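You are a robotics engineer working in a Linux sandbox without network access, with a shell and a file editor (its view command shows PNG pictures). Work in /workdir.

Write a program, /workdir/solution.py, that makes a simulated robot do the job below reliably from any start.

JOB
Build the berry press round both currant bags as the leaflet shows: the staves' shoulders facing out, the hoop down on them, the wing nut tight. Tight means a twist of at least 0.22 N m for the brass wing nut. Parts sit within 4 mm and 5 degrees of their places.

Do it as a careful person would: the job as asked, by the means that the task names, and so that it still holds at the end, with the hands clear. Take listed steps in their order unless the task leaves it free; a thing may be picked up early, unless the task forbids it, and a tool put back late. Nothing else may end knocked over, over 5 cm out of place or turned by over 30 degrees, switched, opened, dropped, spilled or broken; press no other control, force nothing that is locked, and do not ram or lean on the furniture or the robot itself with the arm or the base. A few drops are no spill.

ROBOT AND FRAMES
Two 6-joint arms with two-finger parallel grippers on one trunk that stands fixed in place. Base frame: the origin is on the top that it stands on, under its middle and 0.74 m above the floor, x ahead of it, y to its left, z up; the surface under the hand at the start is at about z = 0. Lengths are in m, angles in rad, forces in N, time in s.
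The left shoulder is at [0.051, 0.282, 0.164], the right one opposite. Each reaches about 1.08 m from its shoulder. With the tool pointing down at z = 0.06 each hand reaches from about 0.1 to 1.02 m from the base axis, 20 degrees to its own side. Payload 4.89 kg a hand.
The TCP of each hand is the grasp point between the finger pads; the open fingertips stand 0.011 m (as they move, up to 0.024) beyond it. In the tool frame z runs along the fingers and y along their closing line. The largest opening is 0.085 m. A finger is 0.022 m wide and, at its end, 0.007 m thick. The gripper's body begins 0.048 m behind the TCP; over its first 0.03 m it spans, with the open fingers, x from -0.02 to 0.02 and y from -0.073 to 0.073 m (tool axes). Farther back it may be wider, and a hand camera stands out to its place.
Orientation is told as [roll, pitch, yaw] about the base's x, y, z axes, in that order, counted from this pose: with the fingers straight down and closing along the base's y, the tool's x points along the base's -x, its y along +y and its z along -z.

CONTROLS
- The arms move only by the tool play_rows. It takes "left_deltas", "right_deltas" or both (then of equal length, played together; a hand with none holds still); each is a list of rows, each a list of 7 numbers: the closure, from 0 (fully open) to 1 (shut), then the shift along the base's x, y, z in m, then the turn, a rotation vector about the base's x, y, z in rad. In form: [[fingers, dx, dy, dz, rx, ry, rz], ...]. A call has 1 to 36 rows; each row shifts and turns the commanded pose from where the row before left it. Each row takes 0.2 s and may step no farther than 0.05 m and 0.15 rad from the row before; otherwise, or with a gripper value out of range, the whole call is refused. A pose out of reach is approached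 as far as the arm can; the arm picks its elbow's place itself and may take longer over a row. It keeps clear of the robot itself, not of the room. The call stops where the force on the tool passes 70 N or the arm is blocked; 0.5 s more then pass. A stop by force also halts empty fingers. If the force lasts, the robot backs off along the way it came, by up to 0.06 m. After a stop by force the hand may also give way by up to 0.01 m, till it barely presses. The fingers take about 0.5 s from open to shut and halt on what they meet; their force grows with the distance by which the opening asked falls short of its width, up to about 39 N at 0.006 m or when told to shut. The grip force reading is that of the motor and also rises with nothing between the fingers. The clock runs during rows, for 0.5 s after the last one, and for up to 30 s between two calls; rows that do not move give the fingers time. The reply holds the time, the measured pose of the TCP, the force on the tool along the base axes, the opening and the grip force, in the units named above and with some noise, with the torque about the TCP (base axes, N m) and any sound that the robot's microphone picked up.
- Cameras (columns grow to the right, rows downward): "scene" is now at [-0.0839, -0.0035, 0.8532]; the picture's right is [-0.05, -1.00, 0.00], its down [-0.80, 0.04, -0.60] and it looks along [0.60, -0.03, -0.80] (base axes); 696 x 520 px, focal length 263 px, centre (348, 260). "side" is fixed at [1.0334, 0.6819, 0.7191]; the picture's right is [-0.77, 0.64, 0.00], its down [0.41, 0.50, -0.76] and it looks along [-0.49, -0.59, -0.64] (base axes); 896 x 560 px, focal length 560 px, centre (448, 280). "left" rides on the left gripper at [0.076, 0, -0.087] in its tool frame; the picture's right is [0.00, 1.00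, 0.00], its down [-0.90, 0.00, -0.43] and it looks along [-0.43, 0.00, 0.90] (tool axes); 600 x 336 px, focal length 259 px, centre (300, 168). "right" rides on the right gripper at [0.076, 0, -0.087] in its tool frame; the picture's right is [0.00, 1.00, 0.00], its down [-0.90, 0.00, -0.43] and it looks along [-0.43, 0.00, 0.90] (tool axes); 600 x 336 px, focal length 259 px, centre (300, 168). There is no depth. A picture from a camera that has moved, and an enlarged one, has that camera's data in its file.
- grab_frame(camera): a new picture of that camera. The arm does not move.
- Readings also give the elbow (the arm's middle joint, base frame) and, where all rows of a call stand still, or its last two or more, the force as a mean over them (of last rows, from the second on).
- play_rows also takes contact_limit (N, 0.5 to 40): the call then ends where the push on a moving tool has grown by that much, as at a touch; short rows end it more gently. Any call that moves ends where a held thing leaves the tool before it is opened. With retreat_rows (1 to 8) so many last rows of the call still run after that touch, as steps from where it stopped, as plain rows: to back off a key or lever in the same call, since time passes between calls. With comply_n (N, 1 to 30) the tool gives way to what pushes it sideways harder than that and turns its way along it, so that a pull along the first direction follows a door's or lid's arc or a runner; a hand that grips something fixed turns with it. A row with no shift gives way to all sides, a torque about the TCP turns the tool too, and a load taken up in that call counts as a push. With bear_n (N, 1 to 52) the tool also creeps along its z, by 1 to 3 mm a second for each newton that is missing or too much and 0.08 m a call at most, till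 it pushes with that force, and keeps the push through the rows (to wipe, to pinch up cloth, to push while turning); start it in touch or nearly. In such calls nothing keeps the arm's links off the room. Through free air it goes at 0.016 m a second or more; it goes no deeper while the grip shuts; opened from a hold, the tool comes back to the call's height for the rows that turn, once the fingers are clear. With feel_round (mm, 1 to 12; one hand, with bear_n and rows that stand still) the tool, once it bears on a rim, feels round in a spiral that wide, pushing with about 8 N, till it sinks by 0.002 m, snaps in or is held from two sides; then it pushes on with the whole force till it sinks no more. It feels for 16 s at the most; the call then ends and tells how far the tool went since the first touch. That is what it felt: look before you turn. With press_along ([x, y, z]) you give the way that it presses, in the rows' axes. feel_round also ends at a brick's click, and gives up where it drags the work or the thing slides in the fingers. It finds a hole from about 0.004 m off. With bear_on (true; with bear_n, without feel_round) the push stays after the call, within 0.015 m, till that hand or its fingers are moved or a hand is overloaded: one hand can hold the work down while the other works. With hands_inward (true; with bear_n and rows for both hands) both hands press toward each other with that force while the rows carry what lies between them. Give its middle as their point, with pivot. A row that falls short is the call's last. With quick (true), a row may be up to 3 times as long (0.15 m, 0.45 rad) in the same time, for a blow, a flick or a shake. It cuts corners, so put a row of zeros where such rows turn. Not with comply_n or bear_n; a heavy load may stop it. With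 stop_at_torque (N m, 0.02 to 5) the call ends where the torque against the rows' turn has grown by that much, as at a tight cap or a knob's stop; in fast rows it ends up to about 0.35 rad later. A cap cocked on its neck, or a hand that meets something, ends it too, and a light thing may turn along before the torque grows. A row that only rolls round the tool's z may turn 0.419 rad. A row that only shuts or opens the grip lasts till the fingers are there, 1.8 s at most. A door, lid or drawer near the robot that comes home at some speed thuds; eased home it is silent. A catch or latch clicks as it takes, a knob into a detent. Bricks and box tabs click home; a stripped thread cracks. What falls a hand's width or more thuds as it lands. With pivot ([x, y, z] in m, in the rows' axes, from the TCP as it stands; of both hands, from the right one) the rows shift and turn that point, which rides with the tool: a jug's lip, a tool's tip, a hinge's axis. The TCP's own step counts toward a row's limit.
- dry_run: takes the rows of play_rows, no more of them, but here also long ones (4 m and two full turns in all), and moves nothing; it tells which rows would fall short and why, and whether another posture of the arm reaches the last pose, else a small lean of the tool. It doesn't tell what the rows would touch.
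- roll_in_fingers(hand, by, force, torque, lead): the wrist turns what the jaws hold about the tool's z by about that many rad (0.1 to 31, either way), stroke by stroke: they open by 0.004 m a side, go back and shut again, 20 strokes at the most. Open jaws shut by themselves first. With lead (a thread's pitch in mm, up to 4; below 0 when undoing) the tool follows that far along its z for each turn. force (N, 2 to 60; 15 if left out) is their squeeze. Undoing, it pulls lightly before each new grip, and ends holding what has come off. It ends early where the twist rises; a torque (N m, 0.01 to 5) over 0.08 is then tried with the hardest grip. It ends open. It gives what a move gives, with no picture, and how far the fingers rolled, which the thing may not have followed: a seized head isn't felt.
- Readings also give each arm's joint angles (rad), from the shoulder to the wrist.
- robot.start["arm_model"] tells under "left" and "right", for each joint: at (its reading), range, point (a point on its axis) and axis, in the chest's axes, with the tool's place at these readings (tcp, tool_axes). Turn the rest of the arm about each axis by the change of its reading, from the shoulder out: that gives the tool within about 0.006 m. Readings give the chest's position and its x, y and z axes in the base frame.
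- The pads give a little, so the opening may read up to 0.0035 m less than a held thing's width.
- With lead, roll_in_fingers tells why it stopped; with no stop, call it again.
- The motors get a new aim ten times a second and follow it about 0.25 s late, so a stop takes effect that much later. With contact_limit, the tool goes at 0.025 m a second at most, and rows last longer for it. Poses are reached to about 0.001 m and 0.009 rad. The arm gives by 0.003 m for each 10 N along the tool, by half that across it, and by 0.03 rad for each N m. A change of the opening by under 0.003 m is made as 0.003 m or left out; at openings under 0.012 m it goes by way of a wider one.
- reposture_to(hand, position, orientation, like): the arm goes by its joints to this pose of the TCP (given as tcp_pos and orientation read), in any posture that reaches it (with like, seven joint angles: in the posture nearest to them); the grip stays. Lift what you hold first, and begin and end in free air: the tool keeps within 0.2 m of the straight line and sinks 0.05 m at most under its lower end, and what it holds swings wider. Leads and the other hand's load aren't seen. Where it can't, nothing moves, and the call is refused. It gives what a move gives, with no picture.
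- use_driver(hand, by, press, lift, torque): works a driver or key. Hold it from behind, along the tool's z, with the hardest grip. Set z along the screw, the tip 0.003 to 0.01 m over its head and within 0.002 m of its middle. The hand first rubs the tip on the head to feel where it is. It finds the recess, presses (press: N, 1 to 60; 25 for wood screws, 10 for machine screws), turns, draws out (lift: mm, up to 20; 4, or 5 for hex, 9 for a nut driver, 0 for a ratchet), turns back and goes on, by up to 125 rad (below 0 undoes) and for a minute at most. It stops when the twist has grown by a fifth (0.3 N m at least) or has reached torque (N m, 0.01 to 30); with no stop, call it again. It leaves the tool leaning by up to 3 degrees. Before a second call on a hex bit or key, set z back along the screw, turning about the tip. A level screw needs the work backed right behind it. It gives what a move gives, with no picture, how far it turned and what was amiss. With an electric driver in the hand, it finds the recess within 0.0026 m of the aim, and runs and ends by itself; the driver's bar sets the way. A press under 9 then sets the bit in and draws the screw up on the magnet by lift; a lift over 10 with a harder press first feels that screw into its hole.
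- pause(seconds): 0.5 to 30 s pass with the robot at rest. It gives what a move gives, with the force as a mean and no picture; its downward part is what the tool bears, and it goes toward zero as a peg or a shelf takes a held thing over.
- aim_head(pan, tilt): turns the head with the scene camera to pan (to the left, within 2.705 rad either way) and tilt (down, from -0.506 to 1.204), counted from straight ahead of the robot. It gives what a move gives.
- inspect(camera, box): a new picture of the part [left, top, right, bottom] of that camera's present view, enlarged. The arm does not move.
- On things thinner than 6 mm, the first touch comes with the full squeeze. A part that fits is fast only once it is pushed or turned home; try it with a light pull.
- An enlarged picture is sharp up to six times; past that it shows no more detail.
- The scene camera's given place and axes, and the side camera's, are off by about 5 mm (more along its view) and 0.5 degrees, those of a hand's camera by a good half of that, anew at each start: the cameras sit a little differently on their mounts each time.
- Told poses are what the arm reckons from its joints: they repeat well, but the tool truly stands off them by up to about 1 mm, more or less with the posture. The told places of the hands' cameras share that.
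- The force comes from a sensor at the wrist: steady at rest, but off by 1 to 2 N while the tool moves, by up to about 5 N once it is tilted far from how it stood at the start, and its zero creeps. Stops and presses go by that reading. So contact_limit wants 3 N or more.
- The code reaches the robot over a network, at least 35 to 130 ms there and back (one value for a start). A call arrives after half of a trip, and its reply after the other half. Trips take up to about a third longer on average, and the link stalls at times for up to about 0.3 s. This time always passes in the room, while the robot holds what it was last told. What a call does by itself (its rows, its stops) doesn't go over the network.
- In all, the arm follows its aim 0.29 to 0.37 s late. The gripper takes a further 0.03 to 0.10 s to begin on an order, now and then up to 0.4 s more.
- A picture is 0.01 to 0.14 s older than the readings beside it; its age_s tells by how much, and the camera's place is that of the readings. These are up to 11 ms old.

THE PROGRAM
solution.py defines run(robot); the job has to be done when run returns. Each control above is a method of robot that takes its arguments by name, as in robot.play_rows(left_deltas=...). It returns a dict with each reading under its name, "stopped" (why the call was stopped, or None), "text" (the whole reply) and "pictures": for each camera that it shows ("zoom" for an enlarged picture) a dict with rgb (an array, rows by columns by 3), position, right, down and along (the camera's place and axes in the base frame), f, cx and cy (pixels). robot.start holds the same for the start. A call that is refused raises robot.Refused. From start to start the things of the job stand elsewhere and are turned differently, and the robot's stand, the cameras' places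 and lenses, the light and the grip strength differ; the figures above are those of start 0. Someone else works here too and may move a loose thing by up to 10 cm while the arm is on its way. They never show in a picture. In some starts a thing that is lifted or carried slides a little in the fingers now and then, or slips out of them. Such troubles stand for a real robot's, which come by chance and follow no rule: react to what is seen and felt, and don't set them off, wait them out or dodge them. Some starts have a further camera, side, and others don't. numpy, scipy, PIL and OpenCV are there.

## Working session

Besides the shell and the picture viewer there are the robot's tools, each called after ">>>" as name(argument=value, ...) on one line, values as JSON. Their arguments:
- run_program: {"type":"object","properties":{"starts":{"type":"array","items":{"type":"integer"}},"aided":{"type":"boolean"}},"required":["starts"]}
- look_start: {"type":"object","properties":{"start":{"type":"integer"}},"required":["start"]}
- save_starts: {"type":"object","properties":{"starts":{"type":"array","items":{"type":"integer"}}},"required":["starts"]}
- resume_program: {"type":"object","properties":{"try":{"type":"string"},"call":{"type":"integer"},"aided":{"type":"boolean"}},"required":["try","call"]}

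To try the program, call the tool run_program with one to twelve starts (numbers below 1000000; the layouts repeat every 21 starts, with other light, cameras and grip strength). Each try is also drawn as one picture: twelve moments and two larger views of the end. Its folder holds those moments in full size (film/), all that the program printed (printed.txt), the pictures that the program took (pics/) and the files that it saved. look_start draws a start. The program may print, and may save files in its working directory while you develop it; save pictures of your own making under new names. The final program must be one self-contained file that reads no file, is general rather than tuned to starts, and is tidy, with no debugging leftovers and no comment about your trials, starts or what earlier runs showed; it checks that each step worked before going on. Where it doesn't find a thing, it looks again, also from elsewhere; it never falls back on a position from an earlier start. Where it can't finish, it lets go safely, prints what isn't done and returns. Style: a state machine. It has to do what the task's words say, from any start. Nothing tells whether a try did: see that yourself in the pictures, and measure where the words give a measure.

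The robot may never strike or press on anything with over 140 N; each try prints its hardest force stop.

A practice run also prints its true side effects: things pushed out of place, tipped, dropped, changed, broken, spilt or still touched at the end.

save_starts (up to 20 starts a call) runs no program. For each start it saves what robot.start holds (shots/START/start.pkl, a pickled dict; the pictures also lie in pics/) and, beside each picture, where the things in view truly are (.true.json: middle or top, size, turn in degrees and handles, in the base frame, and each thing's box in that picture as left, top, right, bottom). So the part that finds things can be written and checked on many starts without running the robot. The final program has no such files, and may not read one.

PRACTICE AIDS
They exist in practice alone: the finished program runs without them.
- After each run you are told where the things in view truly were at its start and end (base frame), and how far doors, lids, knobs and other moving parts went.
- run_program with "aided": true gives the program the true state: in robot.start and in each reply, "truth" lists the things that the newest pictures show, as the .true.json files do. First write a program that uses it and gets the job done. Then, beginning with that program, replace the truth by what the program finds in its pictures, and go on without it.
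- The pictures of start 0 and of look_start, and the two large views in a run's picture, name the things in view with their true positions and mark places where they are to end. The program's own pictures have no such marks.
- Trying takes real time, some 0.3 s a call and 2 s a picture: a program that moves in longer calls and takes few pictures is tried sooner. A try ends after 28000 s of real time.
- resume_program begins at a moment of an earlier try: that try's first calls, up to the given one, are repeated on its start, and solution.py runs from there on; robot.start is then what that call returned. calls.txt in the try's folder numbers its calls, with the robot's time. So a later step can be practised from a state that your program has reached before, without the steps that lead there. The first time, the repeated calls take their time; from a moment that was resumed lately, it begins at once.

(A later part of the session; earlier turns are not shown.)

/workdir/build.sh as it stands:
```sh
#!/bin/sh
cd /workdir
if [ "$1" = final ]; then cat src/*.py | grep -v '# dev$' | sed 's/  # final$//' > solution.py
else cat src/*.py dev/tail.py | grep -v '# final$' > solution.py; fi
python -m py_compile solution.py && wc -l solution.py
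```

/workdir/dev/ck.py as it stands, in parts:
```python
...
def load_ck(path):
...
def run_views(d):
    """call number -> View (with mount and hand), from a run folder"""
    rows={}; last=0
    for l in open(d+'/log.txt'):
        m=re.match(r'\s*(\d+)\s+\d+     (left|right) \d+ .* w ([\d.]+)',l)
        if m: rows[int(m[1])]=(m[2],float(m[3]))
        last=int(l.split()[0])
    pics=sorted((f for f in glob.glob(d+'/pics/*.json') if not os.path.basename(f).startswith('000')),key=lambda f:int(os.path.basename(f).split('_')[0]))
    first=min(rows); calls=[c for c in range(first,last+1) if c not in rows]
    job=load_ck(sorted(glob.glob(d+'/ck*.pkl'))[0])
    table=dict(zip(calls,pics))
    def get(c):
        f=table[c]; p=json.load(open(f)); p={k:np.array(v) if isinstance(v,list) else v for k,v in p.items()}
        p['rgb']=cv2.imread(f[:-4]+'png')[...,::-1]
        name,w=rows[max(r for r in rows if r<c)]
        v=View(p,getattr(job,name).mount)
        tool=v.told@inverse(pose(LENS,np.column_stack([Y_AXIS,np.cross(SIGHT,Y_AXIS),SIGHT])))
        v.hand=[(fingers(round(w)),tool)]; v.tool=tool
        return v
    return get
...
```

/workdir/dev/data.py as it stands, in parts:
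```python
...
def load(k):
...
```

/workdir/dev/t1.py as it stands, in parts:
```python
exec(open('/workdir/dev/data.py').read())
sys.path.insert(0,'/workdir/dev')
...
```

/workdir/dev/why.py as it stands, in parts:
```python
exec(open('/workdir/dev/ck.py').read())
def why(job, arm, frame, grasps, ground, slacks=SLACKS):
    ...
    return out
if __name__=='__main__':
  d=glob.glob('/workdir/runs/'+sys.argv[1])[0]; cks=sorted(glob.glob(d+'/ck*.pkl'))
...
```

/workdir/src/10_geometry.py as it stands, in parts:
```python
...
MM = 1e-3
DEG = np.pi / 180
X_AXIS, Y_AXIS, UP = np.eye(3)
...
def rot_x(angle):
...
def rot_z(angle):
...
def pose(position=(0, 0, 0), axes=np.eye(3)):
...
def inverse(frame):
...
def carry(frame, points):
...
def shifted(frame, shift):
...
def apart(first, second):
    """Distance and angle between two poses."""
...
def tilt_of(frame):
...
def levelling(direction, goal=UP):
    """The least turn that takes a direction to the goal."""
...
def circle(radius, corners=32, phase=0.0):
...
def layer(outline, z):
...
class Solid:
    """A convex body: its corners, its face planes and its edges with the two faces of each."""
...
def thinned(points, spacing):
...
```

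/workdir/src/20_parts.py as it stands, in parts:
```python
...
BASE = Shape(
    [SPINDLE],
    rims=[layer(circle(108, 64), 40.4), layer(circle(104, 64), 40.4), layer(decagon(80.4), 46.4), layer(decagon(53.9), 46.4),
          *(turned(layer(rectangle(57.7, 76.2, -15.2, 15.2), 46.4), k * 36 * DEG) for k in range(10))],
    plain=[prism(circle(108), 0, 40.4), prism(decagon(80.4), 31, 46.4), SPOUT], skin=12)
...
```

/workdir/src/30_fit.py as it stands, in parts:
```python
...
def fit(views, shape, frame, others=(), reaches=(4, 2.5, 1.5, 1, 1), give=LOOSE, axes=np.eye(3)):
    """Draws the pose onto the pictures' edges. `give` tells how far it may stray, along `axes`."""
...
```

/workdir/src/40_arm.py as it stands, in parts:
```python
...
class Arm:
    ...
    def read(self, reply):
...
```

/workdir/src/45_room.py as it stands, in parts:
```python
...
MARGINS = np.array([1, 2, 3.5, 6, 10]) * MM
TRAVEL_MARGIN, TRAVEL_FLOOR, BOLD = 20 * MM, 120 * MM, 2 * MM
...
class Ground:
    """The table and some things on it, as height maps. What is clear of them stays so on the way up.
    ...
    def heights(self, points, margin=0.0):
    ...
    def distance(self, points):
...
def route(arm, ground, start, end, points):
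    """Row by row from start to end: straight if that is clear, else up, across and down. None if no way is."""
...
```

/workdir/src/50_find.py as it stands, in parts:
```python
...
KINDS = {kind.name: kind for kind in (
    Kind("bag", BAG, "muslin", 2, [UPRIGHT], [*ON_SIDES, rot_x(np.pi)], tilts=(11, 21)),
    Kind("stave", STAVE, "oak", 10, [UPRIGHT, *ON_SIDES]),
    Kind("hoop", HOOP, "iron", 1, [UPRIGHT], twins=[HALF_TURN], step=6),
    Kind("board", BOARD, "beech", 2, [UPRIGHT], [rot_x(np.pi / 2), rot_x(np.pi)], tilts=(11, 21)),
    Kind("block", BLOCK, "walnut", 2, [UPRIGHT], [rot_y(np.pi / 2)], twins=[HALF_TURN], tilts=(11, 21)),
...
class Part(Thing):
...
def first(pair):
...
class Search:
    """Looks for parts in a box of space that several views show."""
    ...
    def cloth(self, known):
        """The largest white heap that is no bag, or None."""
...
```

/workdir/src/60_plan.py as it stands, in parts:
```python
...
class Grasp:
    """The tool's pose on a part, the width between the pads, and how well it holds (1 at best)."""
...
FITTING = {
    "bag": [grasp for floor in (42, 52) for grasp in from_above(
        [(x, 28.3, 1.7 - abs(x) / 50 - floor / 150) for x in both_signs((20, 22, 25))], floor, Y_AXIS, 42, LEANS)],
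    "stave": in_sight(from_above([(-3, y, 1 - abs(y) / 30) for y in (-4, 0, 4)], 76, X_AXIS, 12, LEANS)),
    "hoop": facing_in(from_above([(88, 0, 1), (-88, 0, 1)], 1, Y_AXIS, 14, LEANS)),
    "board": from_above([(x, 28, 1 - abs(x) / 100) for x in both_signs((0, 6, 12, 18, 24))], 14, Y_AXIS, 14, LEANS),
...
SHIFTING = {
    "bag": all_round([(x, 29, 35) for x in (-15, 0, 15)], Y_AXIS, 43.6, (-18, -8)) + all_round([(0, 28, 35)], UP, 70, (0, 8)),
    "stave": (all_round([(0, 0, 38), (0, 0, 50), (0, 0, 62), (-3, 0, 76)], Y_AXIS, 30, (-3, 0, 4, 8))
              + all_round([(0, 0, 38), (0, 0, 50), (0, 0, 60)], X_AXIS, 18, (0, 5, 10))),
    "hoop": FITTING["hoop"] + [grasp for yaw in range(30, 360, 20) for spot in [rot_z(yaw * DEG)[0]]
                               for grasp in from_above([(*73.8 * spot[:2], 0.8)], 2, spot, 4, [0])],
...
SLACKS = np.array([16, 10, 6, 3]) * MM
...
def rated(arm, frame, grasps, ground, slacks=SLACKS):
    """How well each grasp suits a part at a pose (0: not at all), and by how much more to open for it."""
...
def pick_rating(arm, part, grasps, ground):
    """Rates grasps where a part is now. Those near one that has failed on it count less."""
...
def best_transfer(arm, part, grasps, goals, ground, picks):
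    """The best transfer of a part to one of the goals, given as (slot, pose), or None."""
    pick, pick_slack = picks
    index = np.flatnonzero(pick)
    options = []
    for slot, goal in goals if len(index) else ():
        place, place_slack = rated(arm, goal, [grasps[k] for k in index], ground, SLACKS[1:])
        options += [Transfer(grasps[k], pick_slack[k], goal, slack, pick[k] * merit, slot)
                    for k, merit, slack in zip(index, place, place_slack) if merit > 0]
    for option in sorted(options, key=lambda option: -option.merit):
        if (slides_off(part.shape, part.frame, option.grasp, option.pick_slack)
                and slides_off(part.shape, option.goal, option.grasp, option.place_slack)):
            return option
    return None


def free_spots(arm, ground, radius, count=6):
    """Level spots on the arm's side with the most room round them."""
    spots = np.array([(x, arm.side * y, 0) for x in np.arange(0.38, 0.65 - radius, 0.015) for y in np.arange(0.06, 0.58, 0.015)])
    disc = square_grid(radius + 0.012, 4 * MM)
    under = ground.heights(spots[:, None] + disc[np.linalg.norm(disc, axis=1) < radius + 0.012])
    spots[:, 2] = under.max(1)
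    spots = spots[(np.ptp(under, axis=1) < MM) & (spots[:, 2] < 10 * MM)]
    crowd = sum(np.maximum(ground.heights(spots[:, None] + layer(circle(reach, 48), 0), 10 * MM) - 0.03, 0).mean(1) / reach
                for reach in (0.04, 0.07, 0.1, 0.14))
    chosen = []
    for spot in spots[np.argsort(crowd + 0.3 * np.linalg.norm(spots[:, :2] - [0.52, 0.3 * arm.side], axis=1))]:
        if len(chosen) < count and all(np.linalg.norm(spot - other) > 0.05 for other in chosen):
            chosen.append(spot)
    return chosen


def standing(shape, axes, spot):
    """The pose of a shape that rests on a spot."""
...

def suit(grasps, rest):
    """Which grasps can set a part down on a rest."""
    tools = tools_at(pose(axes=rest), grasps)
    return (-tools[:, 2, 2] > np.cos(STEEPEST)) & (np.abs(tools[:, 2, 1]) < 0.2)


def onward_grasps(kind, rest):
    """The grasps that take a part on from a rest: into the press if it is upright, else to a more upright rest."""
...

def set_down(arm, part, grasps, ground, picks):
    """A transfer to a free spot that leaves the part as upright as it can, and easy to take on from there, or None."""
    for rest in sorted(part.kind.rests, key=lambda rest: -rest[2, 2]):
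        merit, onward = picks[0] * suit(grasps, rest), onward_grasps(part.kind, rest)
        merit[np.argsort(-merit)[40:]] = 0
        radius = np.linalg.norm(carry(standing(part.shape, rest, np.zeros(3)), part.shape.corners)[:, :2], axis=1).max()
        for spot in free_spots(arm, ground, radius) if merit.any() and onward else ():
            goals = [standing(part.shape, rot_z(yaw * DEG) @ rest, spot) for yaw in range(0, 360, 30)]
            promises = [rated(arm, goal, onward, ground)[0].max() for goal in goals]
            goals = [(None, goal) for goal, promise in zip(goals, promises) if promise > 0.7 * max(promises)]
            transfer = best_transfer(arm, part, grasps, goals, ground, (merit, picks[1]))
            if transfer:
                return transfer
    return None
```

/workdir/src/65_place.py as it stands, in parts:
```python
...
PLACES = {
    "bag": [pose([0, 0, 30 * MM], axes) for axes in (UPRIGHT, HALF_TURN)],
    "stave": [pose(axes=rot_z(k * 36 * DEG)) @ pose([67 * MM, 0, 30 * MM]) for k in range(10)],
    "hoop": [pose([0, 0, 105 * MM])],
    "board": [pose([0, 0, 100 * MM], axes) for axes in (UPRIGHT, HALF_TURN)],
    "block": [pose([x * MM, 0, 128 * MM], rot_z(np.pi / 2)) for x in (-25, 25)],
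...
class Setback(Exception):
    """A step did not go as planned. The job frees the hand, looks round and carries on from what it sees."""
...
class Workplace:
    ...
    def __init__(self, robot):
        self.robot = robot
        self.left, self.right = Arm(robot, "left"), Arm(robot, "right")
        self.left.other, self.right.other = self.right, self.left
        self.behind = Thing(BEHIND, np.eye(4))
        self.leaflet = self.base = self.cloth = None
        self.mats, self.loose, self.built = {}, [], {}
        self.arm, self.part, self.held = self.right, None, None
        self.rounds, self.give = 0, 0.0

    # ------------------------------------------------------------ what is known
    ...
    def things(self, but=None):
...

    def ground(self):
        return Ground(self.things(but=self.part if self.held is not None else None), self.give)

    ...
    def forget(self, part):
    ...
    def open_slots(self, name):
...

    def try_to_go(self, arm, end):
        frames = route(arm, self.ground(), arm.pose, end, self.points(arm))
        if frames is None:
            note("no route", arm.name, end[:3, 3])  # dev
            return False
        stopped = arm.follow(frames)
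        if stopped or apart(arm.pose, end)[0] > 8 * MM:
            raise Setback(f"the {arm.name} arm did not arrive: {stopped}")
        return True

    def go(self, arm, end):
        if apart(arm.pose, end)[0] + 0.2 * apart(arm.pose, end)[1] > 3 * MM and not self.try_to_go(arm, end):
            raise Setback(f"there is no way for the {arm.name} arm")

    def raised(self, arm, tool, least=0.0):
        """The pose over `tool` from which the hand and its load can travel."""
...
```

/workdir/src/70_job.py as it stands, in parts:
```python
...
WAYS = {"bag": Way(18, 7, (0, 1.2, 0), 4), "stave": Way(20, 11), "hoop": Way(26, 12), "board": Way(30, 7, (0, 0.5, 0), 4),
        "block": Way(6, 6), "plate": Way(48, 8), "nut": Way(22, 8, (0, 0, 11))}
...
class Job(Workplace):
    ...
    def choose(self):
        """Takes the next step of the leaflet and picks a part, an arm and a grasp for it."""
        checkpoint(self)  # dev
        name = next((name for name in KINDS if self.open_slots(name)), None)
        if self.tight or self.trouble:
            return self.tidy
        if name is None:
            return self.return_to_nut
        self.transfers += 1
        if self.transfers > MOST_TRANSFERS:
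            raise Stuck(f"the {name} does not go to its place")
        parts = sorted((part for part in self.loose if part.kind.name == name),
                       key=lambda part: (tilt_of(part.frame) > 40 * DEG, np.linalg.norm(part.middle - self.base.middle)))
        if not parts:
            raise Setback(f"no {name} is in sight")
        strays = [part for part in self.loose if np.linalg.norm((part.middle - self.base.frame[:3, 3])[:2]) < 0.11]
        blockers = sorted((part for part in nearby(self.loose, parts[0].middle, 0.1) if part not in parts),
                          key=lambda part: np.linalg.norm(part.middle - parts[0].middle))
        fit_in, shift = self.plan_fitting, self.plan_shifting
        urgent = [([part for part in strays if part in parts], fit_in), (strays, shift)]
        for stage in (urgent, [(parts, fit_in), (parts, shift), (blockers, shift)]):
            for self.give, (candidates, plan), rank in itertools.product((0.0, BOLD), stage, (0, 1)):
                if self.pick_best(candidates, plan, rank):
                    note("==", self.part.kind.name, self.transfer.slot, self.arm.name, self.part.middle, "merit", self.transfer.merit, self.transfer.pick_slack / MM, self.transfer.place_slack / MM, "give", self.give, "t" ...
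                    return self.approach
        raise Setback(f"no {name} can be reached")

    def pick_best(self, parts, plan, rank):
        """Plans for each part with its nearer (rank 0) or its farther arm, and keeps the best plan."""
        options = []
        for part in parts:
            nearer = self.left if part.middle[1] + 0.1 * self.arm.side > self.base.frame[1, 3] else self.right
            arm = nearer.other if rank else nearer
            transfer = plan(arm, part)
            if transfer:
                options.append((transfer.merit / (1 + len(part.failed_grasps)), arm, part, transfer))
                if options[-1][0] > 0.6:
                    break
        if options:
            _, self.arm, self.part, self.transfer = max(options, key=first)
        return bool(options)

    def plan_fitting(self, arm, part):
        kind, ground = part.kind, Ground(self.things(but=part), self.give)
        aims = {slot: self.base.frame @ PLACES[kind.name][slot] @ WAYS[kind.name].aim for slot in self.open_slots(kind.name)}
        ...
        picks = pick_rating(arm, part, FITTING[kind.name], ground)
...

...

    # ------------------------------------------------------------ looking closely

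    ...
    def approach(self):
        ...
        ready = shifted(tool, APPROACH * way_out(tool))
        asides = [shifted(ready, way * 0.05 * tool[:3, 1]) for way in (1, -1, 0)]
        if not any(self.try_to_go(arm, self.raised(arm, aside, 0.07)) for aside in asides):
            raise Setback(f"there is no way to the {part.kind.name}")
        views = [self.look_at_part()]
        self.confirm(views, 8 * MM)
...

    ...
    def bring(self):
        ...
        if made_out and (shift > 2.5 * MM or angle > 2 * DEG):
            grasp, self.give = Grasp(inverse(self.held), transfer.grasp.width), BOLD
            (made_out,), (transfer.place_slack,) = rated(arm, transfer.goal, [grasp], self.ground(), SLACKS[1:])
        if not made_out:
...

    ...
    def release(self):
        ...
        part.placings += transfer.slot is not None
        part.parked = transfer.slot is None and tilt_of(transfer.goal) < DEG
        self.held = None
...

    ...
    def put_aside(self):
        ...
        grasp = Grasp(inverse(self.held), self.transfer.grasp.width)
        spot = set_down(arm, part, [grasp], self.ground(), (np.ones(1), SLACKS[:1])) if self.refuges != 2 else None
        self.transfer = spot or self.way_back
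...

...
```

View /tmp/a.png

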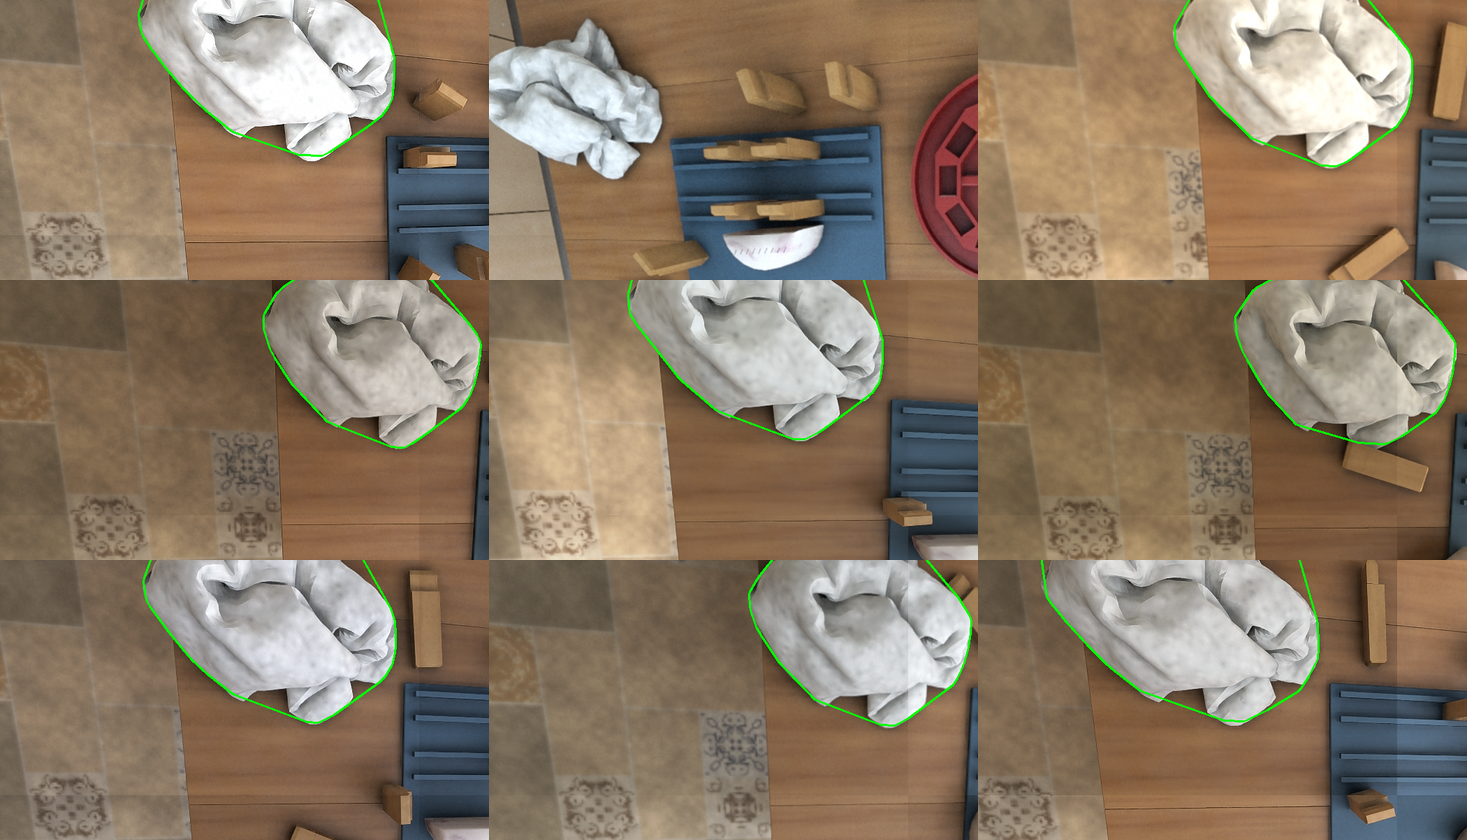

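```bash
cd /workdir && python - <<'EOF'
def sub(path, old, new):
    s=open(path).read(); assert s.count(old)==1,(path,old[:60],s.count(old)); open(path,'w').write(s.replace(old,new))
P='src/60_plan.py'; J='src/70_job.py'
sub(P,'''def free_spots(arm, ground, radius, count=6):
    """Level spots on the arm's side with the most room round them."""
    spots = np.array([(x, arm.side * y, 0) for x in np.arange(0.38, 0.65 - radius, 0.015) for y in np.arange(0.06, 0.58, 0.015)])
''','''def free_spots(arm, ground, radius, count=6):
    """Level spots on the arm's side of the press with the most room round them."""
    middle = next(thing.frame[1, 3] for thing in ground.things if thing.shape is BASE)
    spots = np.array([(x, middle + arm.side * y, 0)
                      for x in np.arange(0.38, 0.65 - radius, 0.015) for y in np.arange(0.12, 0.55 - radius, 0.015)])
''')
sub(P,"[0.52, 0.3 * arm.side]","[0.52, middle + 0.3 * arm.side]")
EOF
./build.sh; cat > dev/plansim.py <<'EOF'
exec(open('/workdir/dev/ck.py').read())
exec(open('/workdir/dev/data.py').read().split('\n',1)[1])
import copy
_note=note
def note(*a,level=1): pass
def checkpoint(*a): pass
def fresh(run,k):
    d=glob.glob(f'/workdir/runs/{run}_start{k}')[0]; job=load_ck(sorted(glob.glob(d+'/ck*.pkl'))[0])
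    for t in [job.behind,job.leaflet,job.base,*job.mats.values(),*job.loose]: t.soft=1
    for p in job.loose: p.parked=False; p.failed_grasps=[]
    if isinstance(job.cloth,list):
        job.cloth=None
        D=load(k if k!=1 else 18); S=Search(D['views']['right'],[0.2,-0.74,-0.008],[0.72,0.14,0.12]); job.cloth=S.cloth(job.things())
    offset = carry(job.leaflet.frame, [-0.115, 0, 0.215])[1]
    if abs(offset)>0.01: job.leaflet.frame=shifted(job.leaflet.frame,-offset*Y_AXIS)
    job.give=0.0
    return job
def step(job):
    job.choose(); p,tr=job.part,job.transfer
    p.frame=tr.goal; p.parked=tr.slot is None and tilt_of(tr.goal)<DEG
    if tr.slot is not None:
        p.frame=job.base.frame@PLACES[p.kind.name][tr.slot]; job.forget(p); job.built[p.kind.name,tr.slot]=p
    return f"{p.kind.name[:3]}{'' if tr.slot is None else tr.slot}{job.arm.name[0].upper()}{'!' if job.give else ''}{'' if tr.slot is not None else '>%d'%(tilt_of(tr.goal)/DEG)}:{tr.merit:.1f}"
if __name__=='__main__':
  for k in map(int,sys.argv[2:]):
    job=fresh(sys.argv[1],k); t=time.time(); out=[]
    try:
        while ('nut',0) not in job.built: out.append(step(job))
    except Exception as e: out.append(repr(e))
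    print(k,round(time.time()-t),' '.join(out))
EOF
python dev/plansim.py 017 0 1 2 3 13 14
```

```text
2124 solution.py
0 68 bag1R:0.9 bagR>0:1.1 staR>0:1.1 staR>0:1.1 staR>0:1.1 bag0R!:0.5 sta0R:1.0 sta9R:1.0 sta8R:1.0 sta1R:1.0 sta2R:1.0 sta7R:1.0 sta3R:1.0 sta6R:1.0 sta4R:1.0 sta5R:1.0 hoo0L:0.9 boa0L:0.4 boa1L:0.4 blo0L:0.7 blo1L:0.6 pla0R:1.0 nut0L:0.8
1 72 bag0R:0.9 staR>0:1.0 bagR>0:1.1 staR>0:1.1 plaR>0:0.9 staR>0:1.1 bag1R!:0.5 sta0R:1.0 sta1R:1.0 sta9R:1.0 sta2R:1.0 sta8R:1.0 sta3R:1.0 sta7R:1.0 sta4R:1.0 sta6R:1.0 staR>0:0.8 sta5R:1.0 hoo0L:0.9 boa1L:0.4 boa0L:0.4 blo0L:0.7 blo1L:0.6 pla0R:1.0 nut0L:0.8
2 229 bag0R:0.9 bagR>90:0.6 bagR>90:1.1 bagR>90:1.1 bagR>90:1.1 bagR>90:1.1 bagR>90:1.1 bagR>90:1.1 bagR>90:1.1 bagR>90:1.1 bagR>90:1.1 bagR>90:1.1 bagR>90:1.1 bagR>90:1.1 bagR>90:1.1 bagR>90:1.1 bagR>90:1.1 bagR>90:1.1 bagR>90:1.1 bagR>90:1.1 bagR>90:1.1 bagR>90:1.1 bagR>90:1.1 bagR>90:1.1 bagR>90:1.1 bagR>90:1.1 bagR>90:1.1 bagR>90:1.1 bagR>90:1.1 bagR>90:1.1 bagR>90:1.1 bagR>90:1.1 bagR>90:1.1 bagR>90:1.1 bagR>90:1.1 bagR>90:1.1 bagR>90:1.1 bagR>90:1.1 bagR>90:1.1 bagR>90:1.1 bagR>90:1.1 bagR>90:1.1 bagR>90:1.1 bagR>90:1.1 bagR>90:1.1 bagR>90:1.1 bagR>90:1.1 bagR>90:1.1 bagR>90:1.1 bagR>90:1.1 bagR>90:1.1 bagR>90:1.1 bagR>90:1.1 bagR>90:1.1 bagR>90:1.1 bagR>90:1.1 bagR>90:1.1 bagR>90:1.1 bagR>90:1.1 bagR>90:1.1 bagR>90:1.1 bagR>90:1.1 bagR>90:1.1 bagR>90:1.1 bagR>90:1.1 bagR>90:1.1 bagR>90:1.1 bagR>90:1.1 bagR>90:1.1 bagR>90:1.1 bagR>90:1.1 bagR>90:1.1 bagR>90:1.1 bagR>90:1.1 bagR>90:1.1 bagR>90:1.1 bagR>90:1.1 bagR>90:1.1 bagR>90:1.1 bagR>90:1.1 Stuck('the bag does not go to its place')
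3 71 bag1R:0.9 bagR>0:0.5 staR>0:1.1 bag0R!:0.5 sta0R:1.0 sta9R:0.7 sta1R:1.0 sta8R:1.0 sta2R:1.0 sta7R:1.0 sta3R:1.0 sta6R:1.0 staR>90:0.8 staR>0:0.8 sta4R:1.0 staR>90:0.8 staR>0:0.8 sta5R:1.0 hoo0L:0.8 boa1L:0.4 boa0L:0.4 blo0L:0.7 blo1L:0.6 pla0R:1.0 nut0L:0.8
13 95 bag1R:0.9 bagR>0:1.1 plaR>0:0.7 staR>0:1.1 staR>0:1.1 bag0R!:0.6 sta0R:1.0 sta9R:1.0 sta1R:1.0 sta8R:1.0 sta2R:1.0 sta7R:1.0 sta3R:1.0 staR>90:0.8 staR>0:0.8 sta6R:1.0 staR>90:0.9 staR>0:0.8 sta4R:1.0 staR>90:0.6 staR>0:0.8 sta5R:1.0 hoo0L:0.9 boa0L:0.4 boa1L:0.4 blo0L:0.8 blo1L:0.7 pla0R:1.0 nut0L:0.8
14 37 bag1R:0.9 bag0R:0.4 sta0R:1.0 sta9R:0.9 sta1R:1.0 sta8R:1.0 sta2R:1.0 sta7R:1.0 sta3R:1.0 sta6R:1.0 staR>0:0.8 sta4R:1.0 staR!>90:0.7 staR>0:0.6 sta5R:1.0 hoo0L:0.9 boa0L:0.4 boa1L:0.4 blo0L:0.7 blo1L:0.7 pla0R:1.0 nut0L:0.8
```

```bash
cd /workdir && cat > dev/t1.py <<'EOF'
import sys; sys.argv=['x']; __name__='t'
exec(open('/workdir/dev/plansim.py').read())
job=fresh('017',2); print(step(job))
p=[p for p in job.loose if p.kind.name=='bag'][0]; print(p.middle,tilt_of(p.frame)/DEG)
arm=job.right; g=Ground(job.things(but=p))
print('fit picks',(pick_rating(arm,p,FITTING['bag'],g)[0]>0).sum())
pk=pick_rating(arm,p,SHIFTING['bag'],g); print('shift picks',(pk[0]>0).sum(),[(round(r[2,2]),int((pk[0]*suit(SHIFTING['bag'],r)>0).sum())) for r in p.kind.rests])
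for r in p.kind.rests:
    radius = np.linalg.norm(carry(standing(p.shape, r, np.zeros(3)), p.shape.corners)[:, :2], axis=1).max()
    sp=free_spots(arm,g,radius); print(round(r[2,2]),radius,len(onward_grasps(p.kind,r)),sp)
print(job.base.frame[:3,3],job.mats['right'].frame[:3,3],[(q.kind.name,q.middle.round(2)) for q in job.loose if q.middle[1]<0])
EOF
python dev/t1.py
```

```text
bag0R:0.9
[ 0.57 -0.35  0.04] 0.601143657742737
fit picks 312
shift picks 70 [(1, 70), (0, 10), (0, 24), (0, 0), (0, 0), (-1, 0)]
1 0.054921694256459354 312 []
0 0.040519285531707 36 [array([ 0.55, -0.34,  0.01]), array([ 0.58, -0.21,  0.01]), array([ 0.55, -0.16,  0.01])]
0 0.040519285531707 36 [array([ 0.55, -0.34,  0.01]), array([ 0.58, -0.21,  0.01]), array([ 0.55, -0.16,  0.01])]
0 0.05892342488348755 0 []
0 0.05892342488348755 0 []
-1 0.054921694256459354 72 []
[0.5  0.03 0.  ] [ 0.51 -0.25  0.  ] [('bag', array([ 0.57, -0.35,  0.04])), ('stave', array([ 0.4 , -0.25,  0.06])), ('stave', array([ 0.35, -0.23,  0.05])), ('stave', array([ 0.4 , -0.14,  0.06])), ('stave', array([ 0.53, -0.28,  0.06])), ('stave', array([ 0.33, -0.14,  0.02])), ('stave', array([ 0.32, -0.37,  0.01])), ('stave', array([ 0.53, -0.46,  0.01])), ('stave', array([ 0.47, -0.2 ,  0.06])), ('stave', array([ 0.47, -0.14,  0.06])), ('stave', array([ 0.62, -0.15,  0.06])), ('plate', array([ 0.64, -0.27,  0.02]))]
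```

```bash
cd /workdir && python - <<'EOF'
def sub(path, old, new):
    s=open(path).read(); assert s.count(old)==1,(path,old[:60],s.count(old)); open(path,'w').write(s.replace(old,new))
P='src/60_plan.py'; J='src/70_job.py'; W='src/65_place.py'; F='src/50_find.py'
s=open(P).read(); a=s.index('def free_spots'); b=s.index('def suit(')
s=s[:a]+'''def standing(shape, axes):
    """The pose of a shape that rests on the origin."""
    return pose(-axes @ shape.middle * [1, 1, 0] - UP * (shape.corners @ axes[2]).min(), axes)


def free_poses(arm, ground, shape, rest, count=6):
    """For the level spots on the arm's side of the press with the most room round them, the poses that fit there."""
    middle = next(thing.frame[1, 3] for thing in ground.things if thing.shape is BASE)
    spots = np.array([(x, middle + arm.side * y, 0) for x in np.arange(0.36, 0.62, 0.015) for y in np.arange(0.12, 0.52, 0.015)])
    spots[:, 2] = ground.heights(spots)
    frames, fits = [standing(shape, rot_z(yaw * DEG) @ rest) for yaw in range(0, 360, 30)], []
    for frame in frames:
        under = spots[:, None] + thinned(carry(frame, shape.skin) * [1, 1, 0], 4 * MM)
        rise = ground.heights(under, MARGINS[-1]).max(1) - MARGINS[-1] - ground.heights(under).min(1)
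        fits.append((rise < MM) & (spots[:, 2] < 10 * MM))
    crowd = sum(np.maximum(ground.heights(spots[:, None] + layer(circle(reach, 48), 0), MARGINS[-1]) - 0.03, 0).mean(1) / reach
                for reach in (0.04, 0.07, 0.1, 0.14))
    cost = crowd + 0.3 * np.linalg.norm(spots[:, :2] - [0.52, middle + 0.3 * arm.side], axis=1) - 0.2 * np.mean(fits, axis=0)
    chosen = []
    for k in np.argsort(cost):
        if len(chosen) < count and any(fit[k] for fit in fits) and all(np.linalg.norm(spots[k] - spots[j]) > 0.05 for j in chosen):
            chosen.append(k)
    return [[shifted(frame, spots[k]) for frame, fit in zip(frames, fits) if fit[k]] for k in chosen]


'''+s[b:]
a=s.index('def set_down')
s=s[:a]+'''def set_down(arm, part, grasps, picks, things, lowest=-2):
    """A transfer to a free spot that leaves the part as upright as it can, and easy to take on from there, or None.

    Only rests that are more upright than `lowest` count (1: upright, 0: on a side, -1: upside down).
    """
    ground = Ground(things)
    for rest in sorted(part.kind.rests, key=lambda rest: -rest[2, 2]):
        merit, onward = picks[0] * suit(grasps, rest) * (rest[2, 2] > lowest), onward_grasps(part.kind, rest)
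        merit[np.argsort(-merit)[40:]] = 0
        for goals in free_poses(arm, ground, part.shape, rest) if merit.any() and onward else ():
            promises = [rated(arm, goal, onward, ground)[0].max() for goal in goals]
            goals = [(None, goal) for goal, promise in zip(goals, promises) if promise > 0.7 * max(promises)]
            transfer = best_transfer(arm, part, grasps, goals, ground, (merit, picks[1]))
            if transfer:
                return transfer
    return None
'''
open(P,'w').write(s)

sub(W,"        self.rounds, self.give = 0, 0.0\n","        self.rounds = 0\n")
sub(W,'''    def ground(self):
        return Ground(self.things(but=self.part if self.held is not None else None), self.give)''','''    def ground(self, give=0.0):
        return Ground(self.things(but=self.part if self.held is not None else None), give)''')
sub(W,'''    def try_to_go(self, arm, end):
        frames = route(arm, self.ground(), arm.pose''','''    def try_to_go(self, arm, end, give=0.0):
        frames = route(arm, self.ground(give), arm.pose''')
sub(W,'''        if apart(arm.pose, end)[0] + 0.2 * apart(arm.pose, end)[1] > 3 * MM and not self.try_to_go(arm, end):
''','''        there = np.dot(apart(arm.pose, end), (1, 0.2)) < 3 * MM
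        if not (there or self.try_to_go(arm, end) or self.try_to_go(arm, end, BOLD)):
''')
sub(J,'''            for self.give, (candidates, plan), rank in itertools.product((0.0, BOLD), stage, (0, 1)):
                if self.pick_best(candidates, plan, rank):''','''            for give, (candidates, plan), rank in itertools.product((0.0, BOLD), stage, (0, 1)):
                if self.pick_best(candidates, plan, rank, give):''')
sub(J,'"give", self.give,','"give", give,')
sub(J,"def pick_best(self, parts, plan, rank):","def pick_best(self, parts, plan, rank, give):")
sub(J,"transfer = plan(arm, part)","transfer = plan(arm, part, give)")
s=open(J).read(); a=s.index('    def plan_fitting'); b=s.index('    # ------------------------------------------------------------ looking closely')
s=s[:a]+'''    def plan_fitting(self, arm, part, give):
        """A transfer into the press, the far places first. A tight way in serves where there is no free one."""
        kind, grasps, things = part.kind, FITTING[part.kind.name], self.things(but=part)
        aims = {slot: self.base.frame @ PLACES[kind.name][slot] @ WAYS[kind.name].aim for slot in self.open_slots(kind.name)}
        slots = sorted(aims, key=lambda slot: arm.side * carry(aims[slot], kind.shape.middle)[1])
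        picks = pick_rating(arm, part, grasps, Ground(things, give))
        for ground, some in itertools.product((Ground(things), Ground(things, BOLD)), (slots[:2], slots[2:])):
            goals = [(slot, aims[slot] @ pose(axes=twin)) for slot in some for twin in kind.twins]
            transfer = best_transfer(arm, part, grasps, goals, ground, picks)
            if transfer:
                return transfer
        return None

    def plan_shifting(self, arm, part, give):
        """A transfer to a free spot. A part that was set down there before has to end more upright."""
        grasps, things = SHIFTING[part.kind.name], self.things(but=part)
        picks = pick_rating(arm, part, grasps, Ground(things, give))
        return set_down(arm, part, grasps, picks, things, np.round(part.frame[2, 2]) + (0.5 if part.parked else -0.5))

'''+s[b:]
open(J,'w').write(s)
sub(P,"pick[k] * merit, slot)","pick[k] * merit * (0.3 if ground.give else 1), slot)")
sub(J,'''        asides = [shifted(ready, way * 0.05 * tool[:3, 1]) for way in (1, -1, 0)]
        if not any(self.try_to_go(arm, self.raised(arm, aside, 0.07)) for aside in asides):
            raise Setback(f"there is no way to the {part.kind.name}")
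''','''        asides = [shifted(ready, way * 0.05 * tool[:3, 1]) for way in (1, -1)]
        if not any(self.try_to_go(arm, self.raised(arm, aside, 0.07)) for aside in asides):
            self.go(arm, self.raised(arm, ready, 0.07))
''')
sub(J,"grasp, self.give = Grasp(inverse(self.held), transfer.grasp.width), BOLD","grasp = Grasp(inverse(self.held), transfer.grasp.width)")
sub(J,"rated(arm, transfer.goal, [grasp], self.ground(), SLACKS[1:])","rated(arm, transfer.goal, [grasp], self.ground(BOLD), SLACKS[1:])")
sub(J,"part.parked = transfer.slot is None and tilt_of(transfer.goal) < DEG","part.parked = transfer.slot is None and transfer is not self.way_back")
sub(J,"spot = set_down(arm, part, [grasp], self.ground(), (np.ones(1), SLACKS[:1])) if self.refuges != 2 else None","spot = self.refuges != 2 and set_down(arm, part, [grasp], (np.ones(1), SLACKS[:1]), self.things(but=part))")
s=open('dev/plansim.py').read()
s=s.replace("p.parked=tr.slot is None and tilt_of(tr.goal)<DEG","p.parked=tr.slot is None").replace("{'!' if job.give else ''}","").replace("    job.give=0.0\n","")
open('dev/plansim.py','w').write(s)
EOF
./build.sh; python dev/names.py; (python dev/plansim.py 017 0 1 2 & python dev/plansim.py 017 3 13 14; wait)
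```

```text
2132 solution.py
unused globals ['SHOWN', 'json', 'run']
unused attrs ['__getattr__', 'persistent_id', 'persistent_load']
unknown attrs ['FULL', '__dict__']
0 21 bag1R:0.9 bag0R:0.2 sta0R:1.0 sta9R:1.0 sta8R:1.0 sta1R:1.0 sta2R:1.0 sta7R:1.0 sta3R:1.0 sta6R:1.0 sta4R:1.0 sta5R:1.0 hoo0L:0.9 boa0L:0.4 boa1L:0.4 blo0L:0.7 blo1L:0.6 pla0R:1.0 nut0L:0.8
1 34 bag0R:0.9 staR>0:1.0 bag1R:0.2 sta0R:1.0 sta1R:1.0 sta9R:1.0 sta2R:1.0 sta8R:1.0 sta3R:1.0 sta7R:1.0 sta4R:1.0 sta6R:1.0 staR>0:0.8 sta5R:1.0 hoo0L:0.9 boa1L:0.4 boa0L:0.4 blo0L:0.7 blo1L:0.6 pla0R:1.0 nut0L:0.8
2 37 bag0R:0.9 bag1R:0.2 sta0R:1.0 sta1R:1.0 sta9R:1.0 sta2R:1.0 sta8R:1.0 sta3R:1.0 sta7R:1.0 staR>90:1.0 sta6R:0.7 staR>90:0.8 staR>0:0.8 sta4R:1.0 staR>0:0.8 sta5R:1.0 hoo0L:0.9 boa0L:0.4 boa1L:0.4 blo0L:0.7 blo1L:0.7 pla0R:1.0 nut0L:0.8
3 39 bag1R:0.9 bag0R:0.1 sta0R:1.0 sta9R:0.7 sta1R:1.0 sta8R:1.0 sta2R:1.0 sta7R:1.0 sta3R:1.0 sta6R:1.0 staR>90:0.8 staR>0:0.8 sta4R:1.0 staR>90:0.8 staR>0:0.8 sta5R:1.0 hoo0L:0.8 boa1L:0.4 boa0L:0.4 blo0L:0.7 blo1L:0.6 pla0R:1.0 nut0L:0.8
13 45 bag1R:0.9 bag0R:0.2 sta0R:1.0 sta9R:1.0 sta1R:1.0 sta8R:1.0 sta2R:1.0 sta7R:1.0 sta3R:1.0 staR>90:0.8 staR>0:0.8 sta6R:1.0 staR>90:0.9 staR>0:0.8 sta4R:1.0 staR>90:0.6 staR>0:0.8 sta5R:1.0 hoo0L:0.9 boa0L:0.4 boa1L:0.4 blo0L:0.8 blo1L:0.7 pla0R:1.0 nut0L:0.8
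14 37 bag1R:0.9 bag0R:0.4 sta0R:1.0 sta9R:0.9 sta1R:1.0 sta8R:1.0 sta2R:1.0 sta7R:1.0 sta3R:1.0 sta6R:1.0 staR>0:0.8 sta4R:1.0 staR>90:0.7 staR>0:0.8 sta5R:1.0 hoo0L:0.9 boa0L:0.4 boa1L:0.4 blo0L:0.7 blo1L:0.7 pla0R:1.0 nut0L:0.8
```

```bash
cd /workdir && cat > dev/dropsim.py <<'EOF'
import sys; args=sys.argv[1:]; sys.argv=['x']; __name__='t'
exec(open('/workdir/dev/plansim.py').read())
rng=np.random.default_rng(int(args[0]))
def stable(kind):
    sh=kind.shape; cloud=rng.uniform(sh.corners.min(0),sh.corners.max(0),(200000,3)); com=cloud[sh.distance(cloud)<0].mean(0)
    hull=Solid(sh.corners); out=[]
    for pl in hull.planes:
        foot=com-(com@pl[:3]+pl[3])*pl[:3]
        others=hull.planes[np.abs(hull.planes-pl).max(1)>1e-6]
        if (others[:,:3]@foot+others[:,3]).max()<-1e-6:
            on=hull.corners[np.abs(hull.corners@pl[:3]+pl[3])<1e-6]; R=levelling(-pl[:3]) if pl[2]<0.999 else rot_x(np.pi)
            h2=ConvexHull((on@R.T)[:,:2]); edge=-(h2.equations[:,:2]@(R@foot)[:2]+h2.equations[:,2]).max(); h=-(com@pl[:3]+pl[3])
            out.append((np.arctan2(edge,h),R))
    return [(a,R) for a,R in out if a>7*DEG]
for name in args[2:]:
    kind=KINDS[name]; job=fresh('017',int(args[1]))
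    for n in KINDS:
        if n==name: break
        for slot in job.open_slots(n):
            p=next(p for p in job.loose if p.kind.name==n); job.forget(p); p.frame=job.base.frame@PLACES[n][slot]; job.built[n,slot]=p
    for slot in job.open_slots(name)[1:]:
        p=next(p for p in job.loose if p.kind.name==name); job.forget(p); p.frame=job.base.frame@PLACES[name][slot]; job.built[name,slot]=p
    p=next(p for p in job.loose if p.kind.name==name); job.forget(p); loose0=[(q,q.frame) for q in job.loose]; built0=dict(job.built)
    side=-1 if name in('bag','stave','plate') else 1
    seen=[]
    for a,R in stable(kind):
        if any(abs(R[2,2]-s[2])<0.02 and abs(abs(R[2,0])-abs(s[0]))<0.3 and abs(R[2,1]-s[1])<0.5 for s in seen): continue
        seen.append(R[2]); res=[]
        for trial in range(3):
            job.loose=[q for q,f in loose0]; job.built=dict(built0); job.transfers=0
            for q,f in loose0: q.frame=f; q.parked=False
            g=Ground(job.things())
            for _ in range(200):
                f=shifted(standing(kind.shape,rot_z(rng.uniform(0,6.3))@R),[rng.uniform(0.33,0.62),job.base.frame[1,3]+side*rng.uniform(0.1,0.45),0])
                h=g.heights(carry(f,kind.shape.skin))
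                if np.ptp(h)<MM and h.max()<0.01: break
            p=Part(kind,shifted(f,UP*h.max())); job.loose.append(p); out=[]
            try:
                while job.open_slots(name) and len(out)<8: out.append(step(job))
            except Exception as e: out.append('FAIL')
            res.append(f"({f[0,3]:.2f},{f[1,3]:.2f}) "+' '.join(out))
        print(name,'up',R[2].round(2),'stab',round(a/DEG),' | '.join(res),flush=True)
EOF
(python dev/dropsim.py 1 0 bag block hoop stave > /tmp/d1.txt 2>&1 & python dev/dropsim.py 1 0 board plate nut > /tmp/d2.txt 2>&1; wait); cat /tmp/d1.txt /tmp/d2.txt
```

```text
bag up [0. 1. 0.] stab 48 (0.56,-0.26) bagR>90:1.0 bag0R:0.1 | (0.54,-0.28) bagR>90:1.0 bagR>0:1.1 bag0R:0.2 | (0.50,-0.24) bagR>90:0.5 bagR>0:1.1 bag0R:0.2
bag up [ 0.  0. -1.] stab 19 (0.60,-0.37) bagR>90:0.3 bagR>0:1.1 bag0R:0.2 | (0.59,-0.40) bagR>90:1.1 bag0R:0.1 | (0.54,-0.32) bagR>90:0.8 bagR>0:1.1 bag0R:0.2
bag up [0. 0. 1.] stab 27 (0.55,-0.30) bag0R:0.2 | (0.61,-0.23) bag0R:0.2 | (0.60,-0.35) bag0R:0.2
bag up [ 0.14 -0.99 -0.  ] stab 8 (0.58,-0.21) bagR>90:1.0 bag0R:0.1 | (0.63,-0.31) staR>0:1.1 bagR>90:0.3 bag0R:0.1 | (0.63,-0.39) staR>0:1.1 bagR>90:1.1 bagR>0:1.1 bag0R:0.2
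block up [0. 1. 0.] stab 45 (0.35,0.16) FAIL | (0.33,0.14) bloL>90:0.9 blo0L:0.7 | (0.45,0.12) nutL>0:1.1 FAIL
block up [0. 0. 1.] stab 45 (0.53,0.32) blo0L:0.6 | (0.59,0.26) blo0L:0.6 | (0.58,0.14) blo0L:0.6
block up [-1.  0.  0.] stab 15 (0.39,0.12) bloL>0:0.6 blo0L:0.6 | (0.57,0.40) blo0L:0.7 | (0.44,0.13) bloL>0:0.6 blo0L:0.6
block up [ 0.  0. -1.] stab 45 (0.58,0.33) bloL>90:0.9 blo0L:0.7 | (0.59,0.11) bloL>90:0.9 blo0L:0.7 | (0.46,0.37) bloL>90:0.9 blo0L:0.7
block up [ 0. -1.  0.] stab 45 (0.35,0.37) bloL>90:0.4 blo0L:0.7 | (0.32,0.31) bloL>90:0.9 blo0L:0.7 | (0.56,0.32) bloL>90:0.9 blo0L:0.7
hoop up [0. 0. 1.] stab 84 (0.49,0.26) hoo0L:0.3 | (0.52,0.33) hoo0L:0.2 | (0.50,0.35) hoo0L:0.3
hoop up [ 0.  0. -1.] stab 84 (0.44,0.17) nutL>0:1.1 FAIL | (0.49,0.36) nutL>0:1.1 bloL>0:1.0 FAIL | (0.33,0.25) nutL>0:1.1 FAIL
stave up [1. 0. 0.] stab 60 (0.58,-0.20) staR>0:0.8 sta0R:1.0 | (0.34,-0.15) staR>0:0.8 sta0R:1.0 | (0.32,-0.33) staR>0:0.8 sta0R:1.0
stave up [0. 1. 0.] stab 30 (0.56,-0.32) sta0R:0.4 | (0.38,-0.34) staR>90:1.0 sta0R:0.4 | (0.36,-0.24) staR>90:1.0 sta0R:0.4
stave up [0. 0. 1.] stab 8 (0.46,-0.16) sta0R:1.0 | (0.55,-0.31) sta0R:1.0 | (0.34,-0.45) sta0R:0.9
stave up [ 0. -1.  0.] stab 30 (0.59,-0.24) staR>0:0.8 sta0R:1.0 | (0.30,-0.37) staR>90:1.0 staR>0:0.8 sta0R:1.0 | (0.33,-0.33) staR>0:0.8 sta0R:1.0
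board up [ 0.  -0.6 -0.8] stab 16 (0.52,0.35) nutL>0:1.1 FAIL | (0.56,0.32) nutL>0:1.1 FAIL | (0.57,0.29) nutL>0:1.1 FAIL
board up [ 0.    0.77 -0.64] stab 29 (0.48,0.40) bloL>0:1.0 FAIL | (0.53,0.34) nutL>0:1.1 FAIL | (0.52,0.17) nutL>0:1.1 FAIL
board up [ 0.  0. -1.] stab 21 (0.55,0.36) FAIL | (0.55,0.33) nutL>0:1.1 FAIL | (0.63,0.34) bloL>0:1.0 FAIL
board up [0. 0. 1.] stab 64 (0.55,0.36) boa0L:0.4 | (0.55,0.37) boa0L:0.4 | (0.57,0.35) boa0L:0.4
plate up [ 0.    0.99 -0.15] stab 9 (0.60,-0.25) FAIL | (0.60,-0.24) FAIL | (0.59,-0.37) FAIL
plate up [-0.   -0.99 -0.15] stab 9 (0.58,-0.39) FAIL | (0.35,-0.26) FAIL | (0.60,-0.28) FAIL
plate up [0. 0. 1.] stab 71 (0.33,-0.26) pla0R:1.0 | (0.54,-0.35) pla0R:1.0 | (0.59,-0.38) pla0R:1.0
plate up [ 0.  0. -1.] stab 53 (0.39,-0.13) FAIL | (0.33,-0.40) FAIL | (0.33,-0.14) FAIL
nut up [-0.   -0.62 -0.79] stab 20 (0.58,0.31) FAIL | (0.51,0.31) FAIL | (0.43,0.37) FAIL
nut up [ 0.    0.62 -0.79] stab 21 (0.56,0.40) FAIL | (0.35,0.10) FAIL | (0.51,0.32) FAIL
nut up [-0.16  0.99  0.  ] stab 9 (0.59,0.20) FAIL | (0.56,0.28) FAIL | (0.58,0.22) FAIL
nut up [-0.16 -0.99 -0.  ] stab 9 (0.50,0.14) FAIL | (0.46,0.41) FAIL | (0.54,0.34) FAIL
nut up [0. 0. 1.] stab 51 (0.57,0.25) nut0L:0.8 | (0.35,0.34) nutL>0:1.1 nut0L:0.8 | (0.62,0.25) nut0L:0.8
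nut up [ 0.  0. -1.] stab 9 (0.44,0.19) FAIL | (0.53,0.41) FAIL | (0.62,0.21) FAIL
```

```bash
cd /workdir; (nohup sh -c 'for i in $(seq 1 150); do ps -eo rss,pcpu,cmd --sort=-rss | head -13 | awk "{s+=\$1; if(\$1>m)m=\$1} END {print s/1024, m/1024}"; sleep 15; done' > /tmp/mem.txt 2>&1 &); free -m; cat /sys/fs/cgroup/memory.max
```

```text
               total        used        free      shared  buff/cache   available
Mem:            3984         330        3496          13         391        3654
Swap:              0           0           0cat: /sys/fs/cgroup/memory.max: No such file or directory
```

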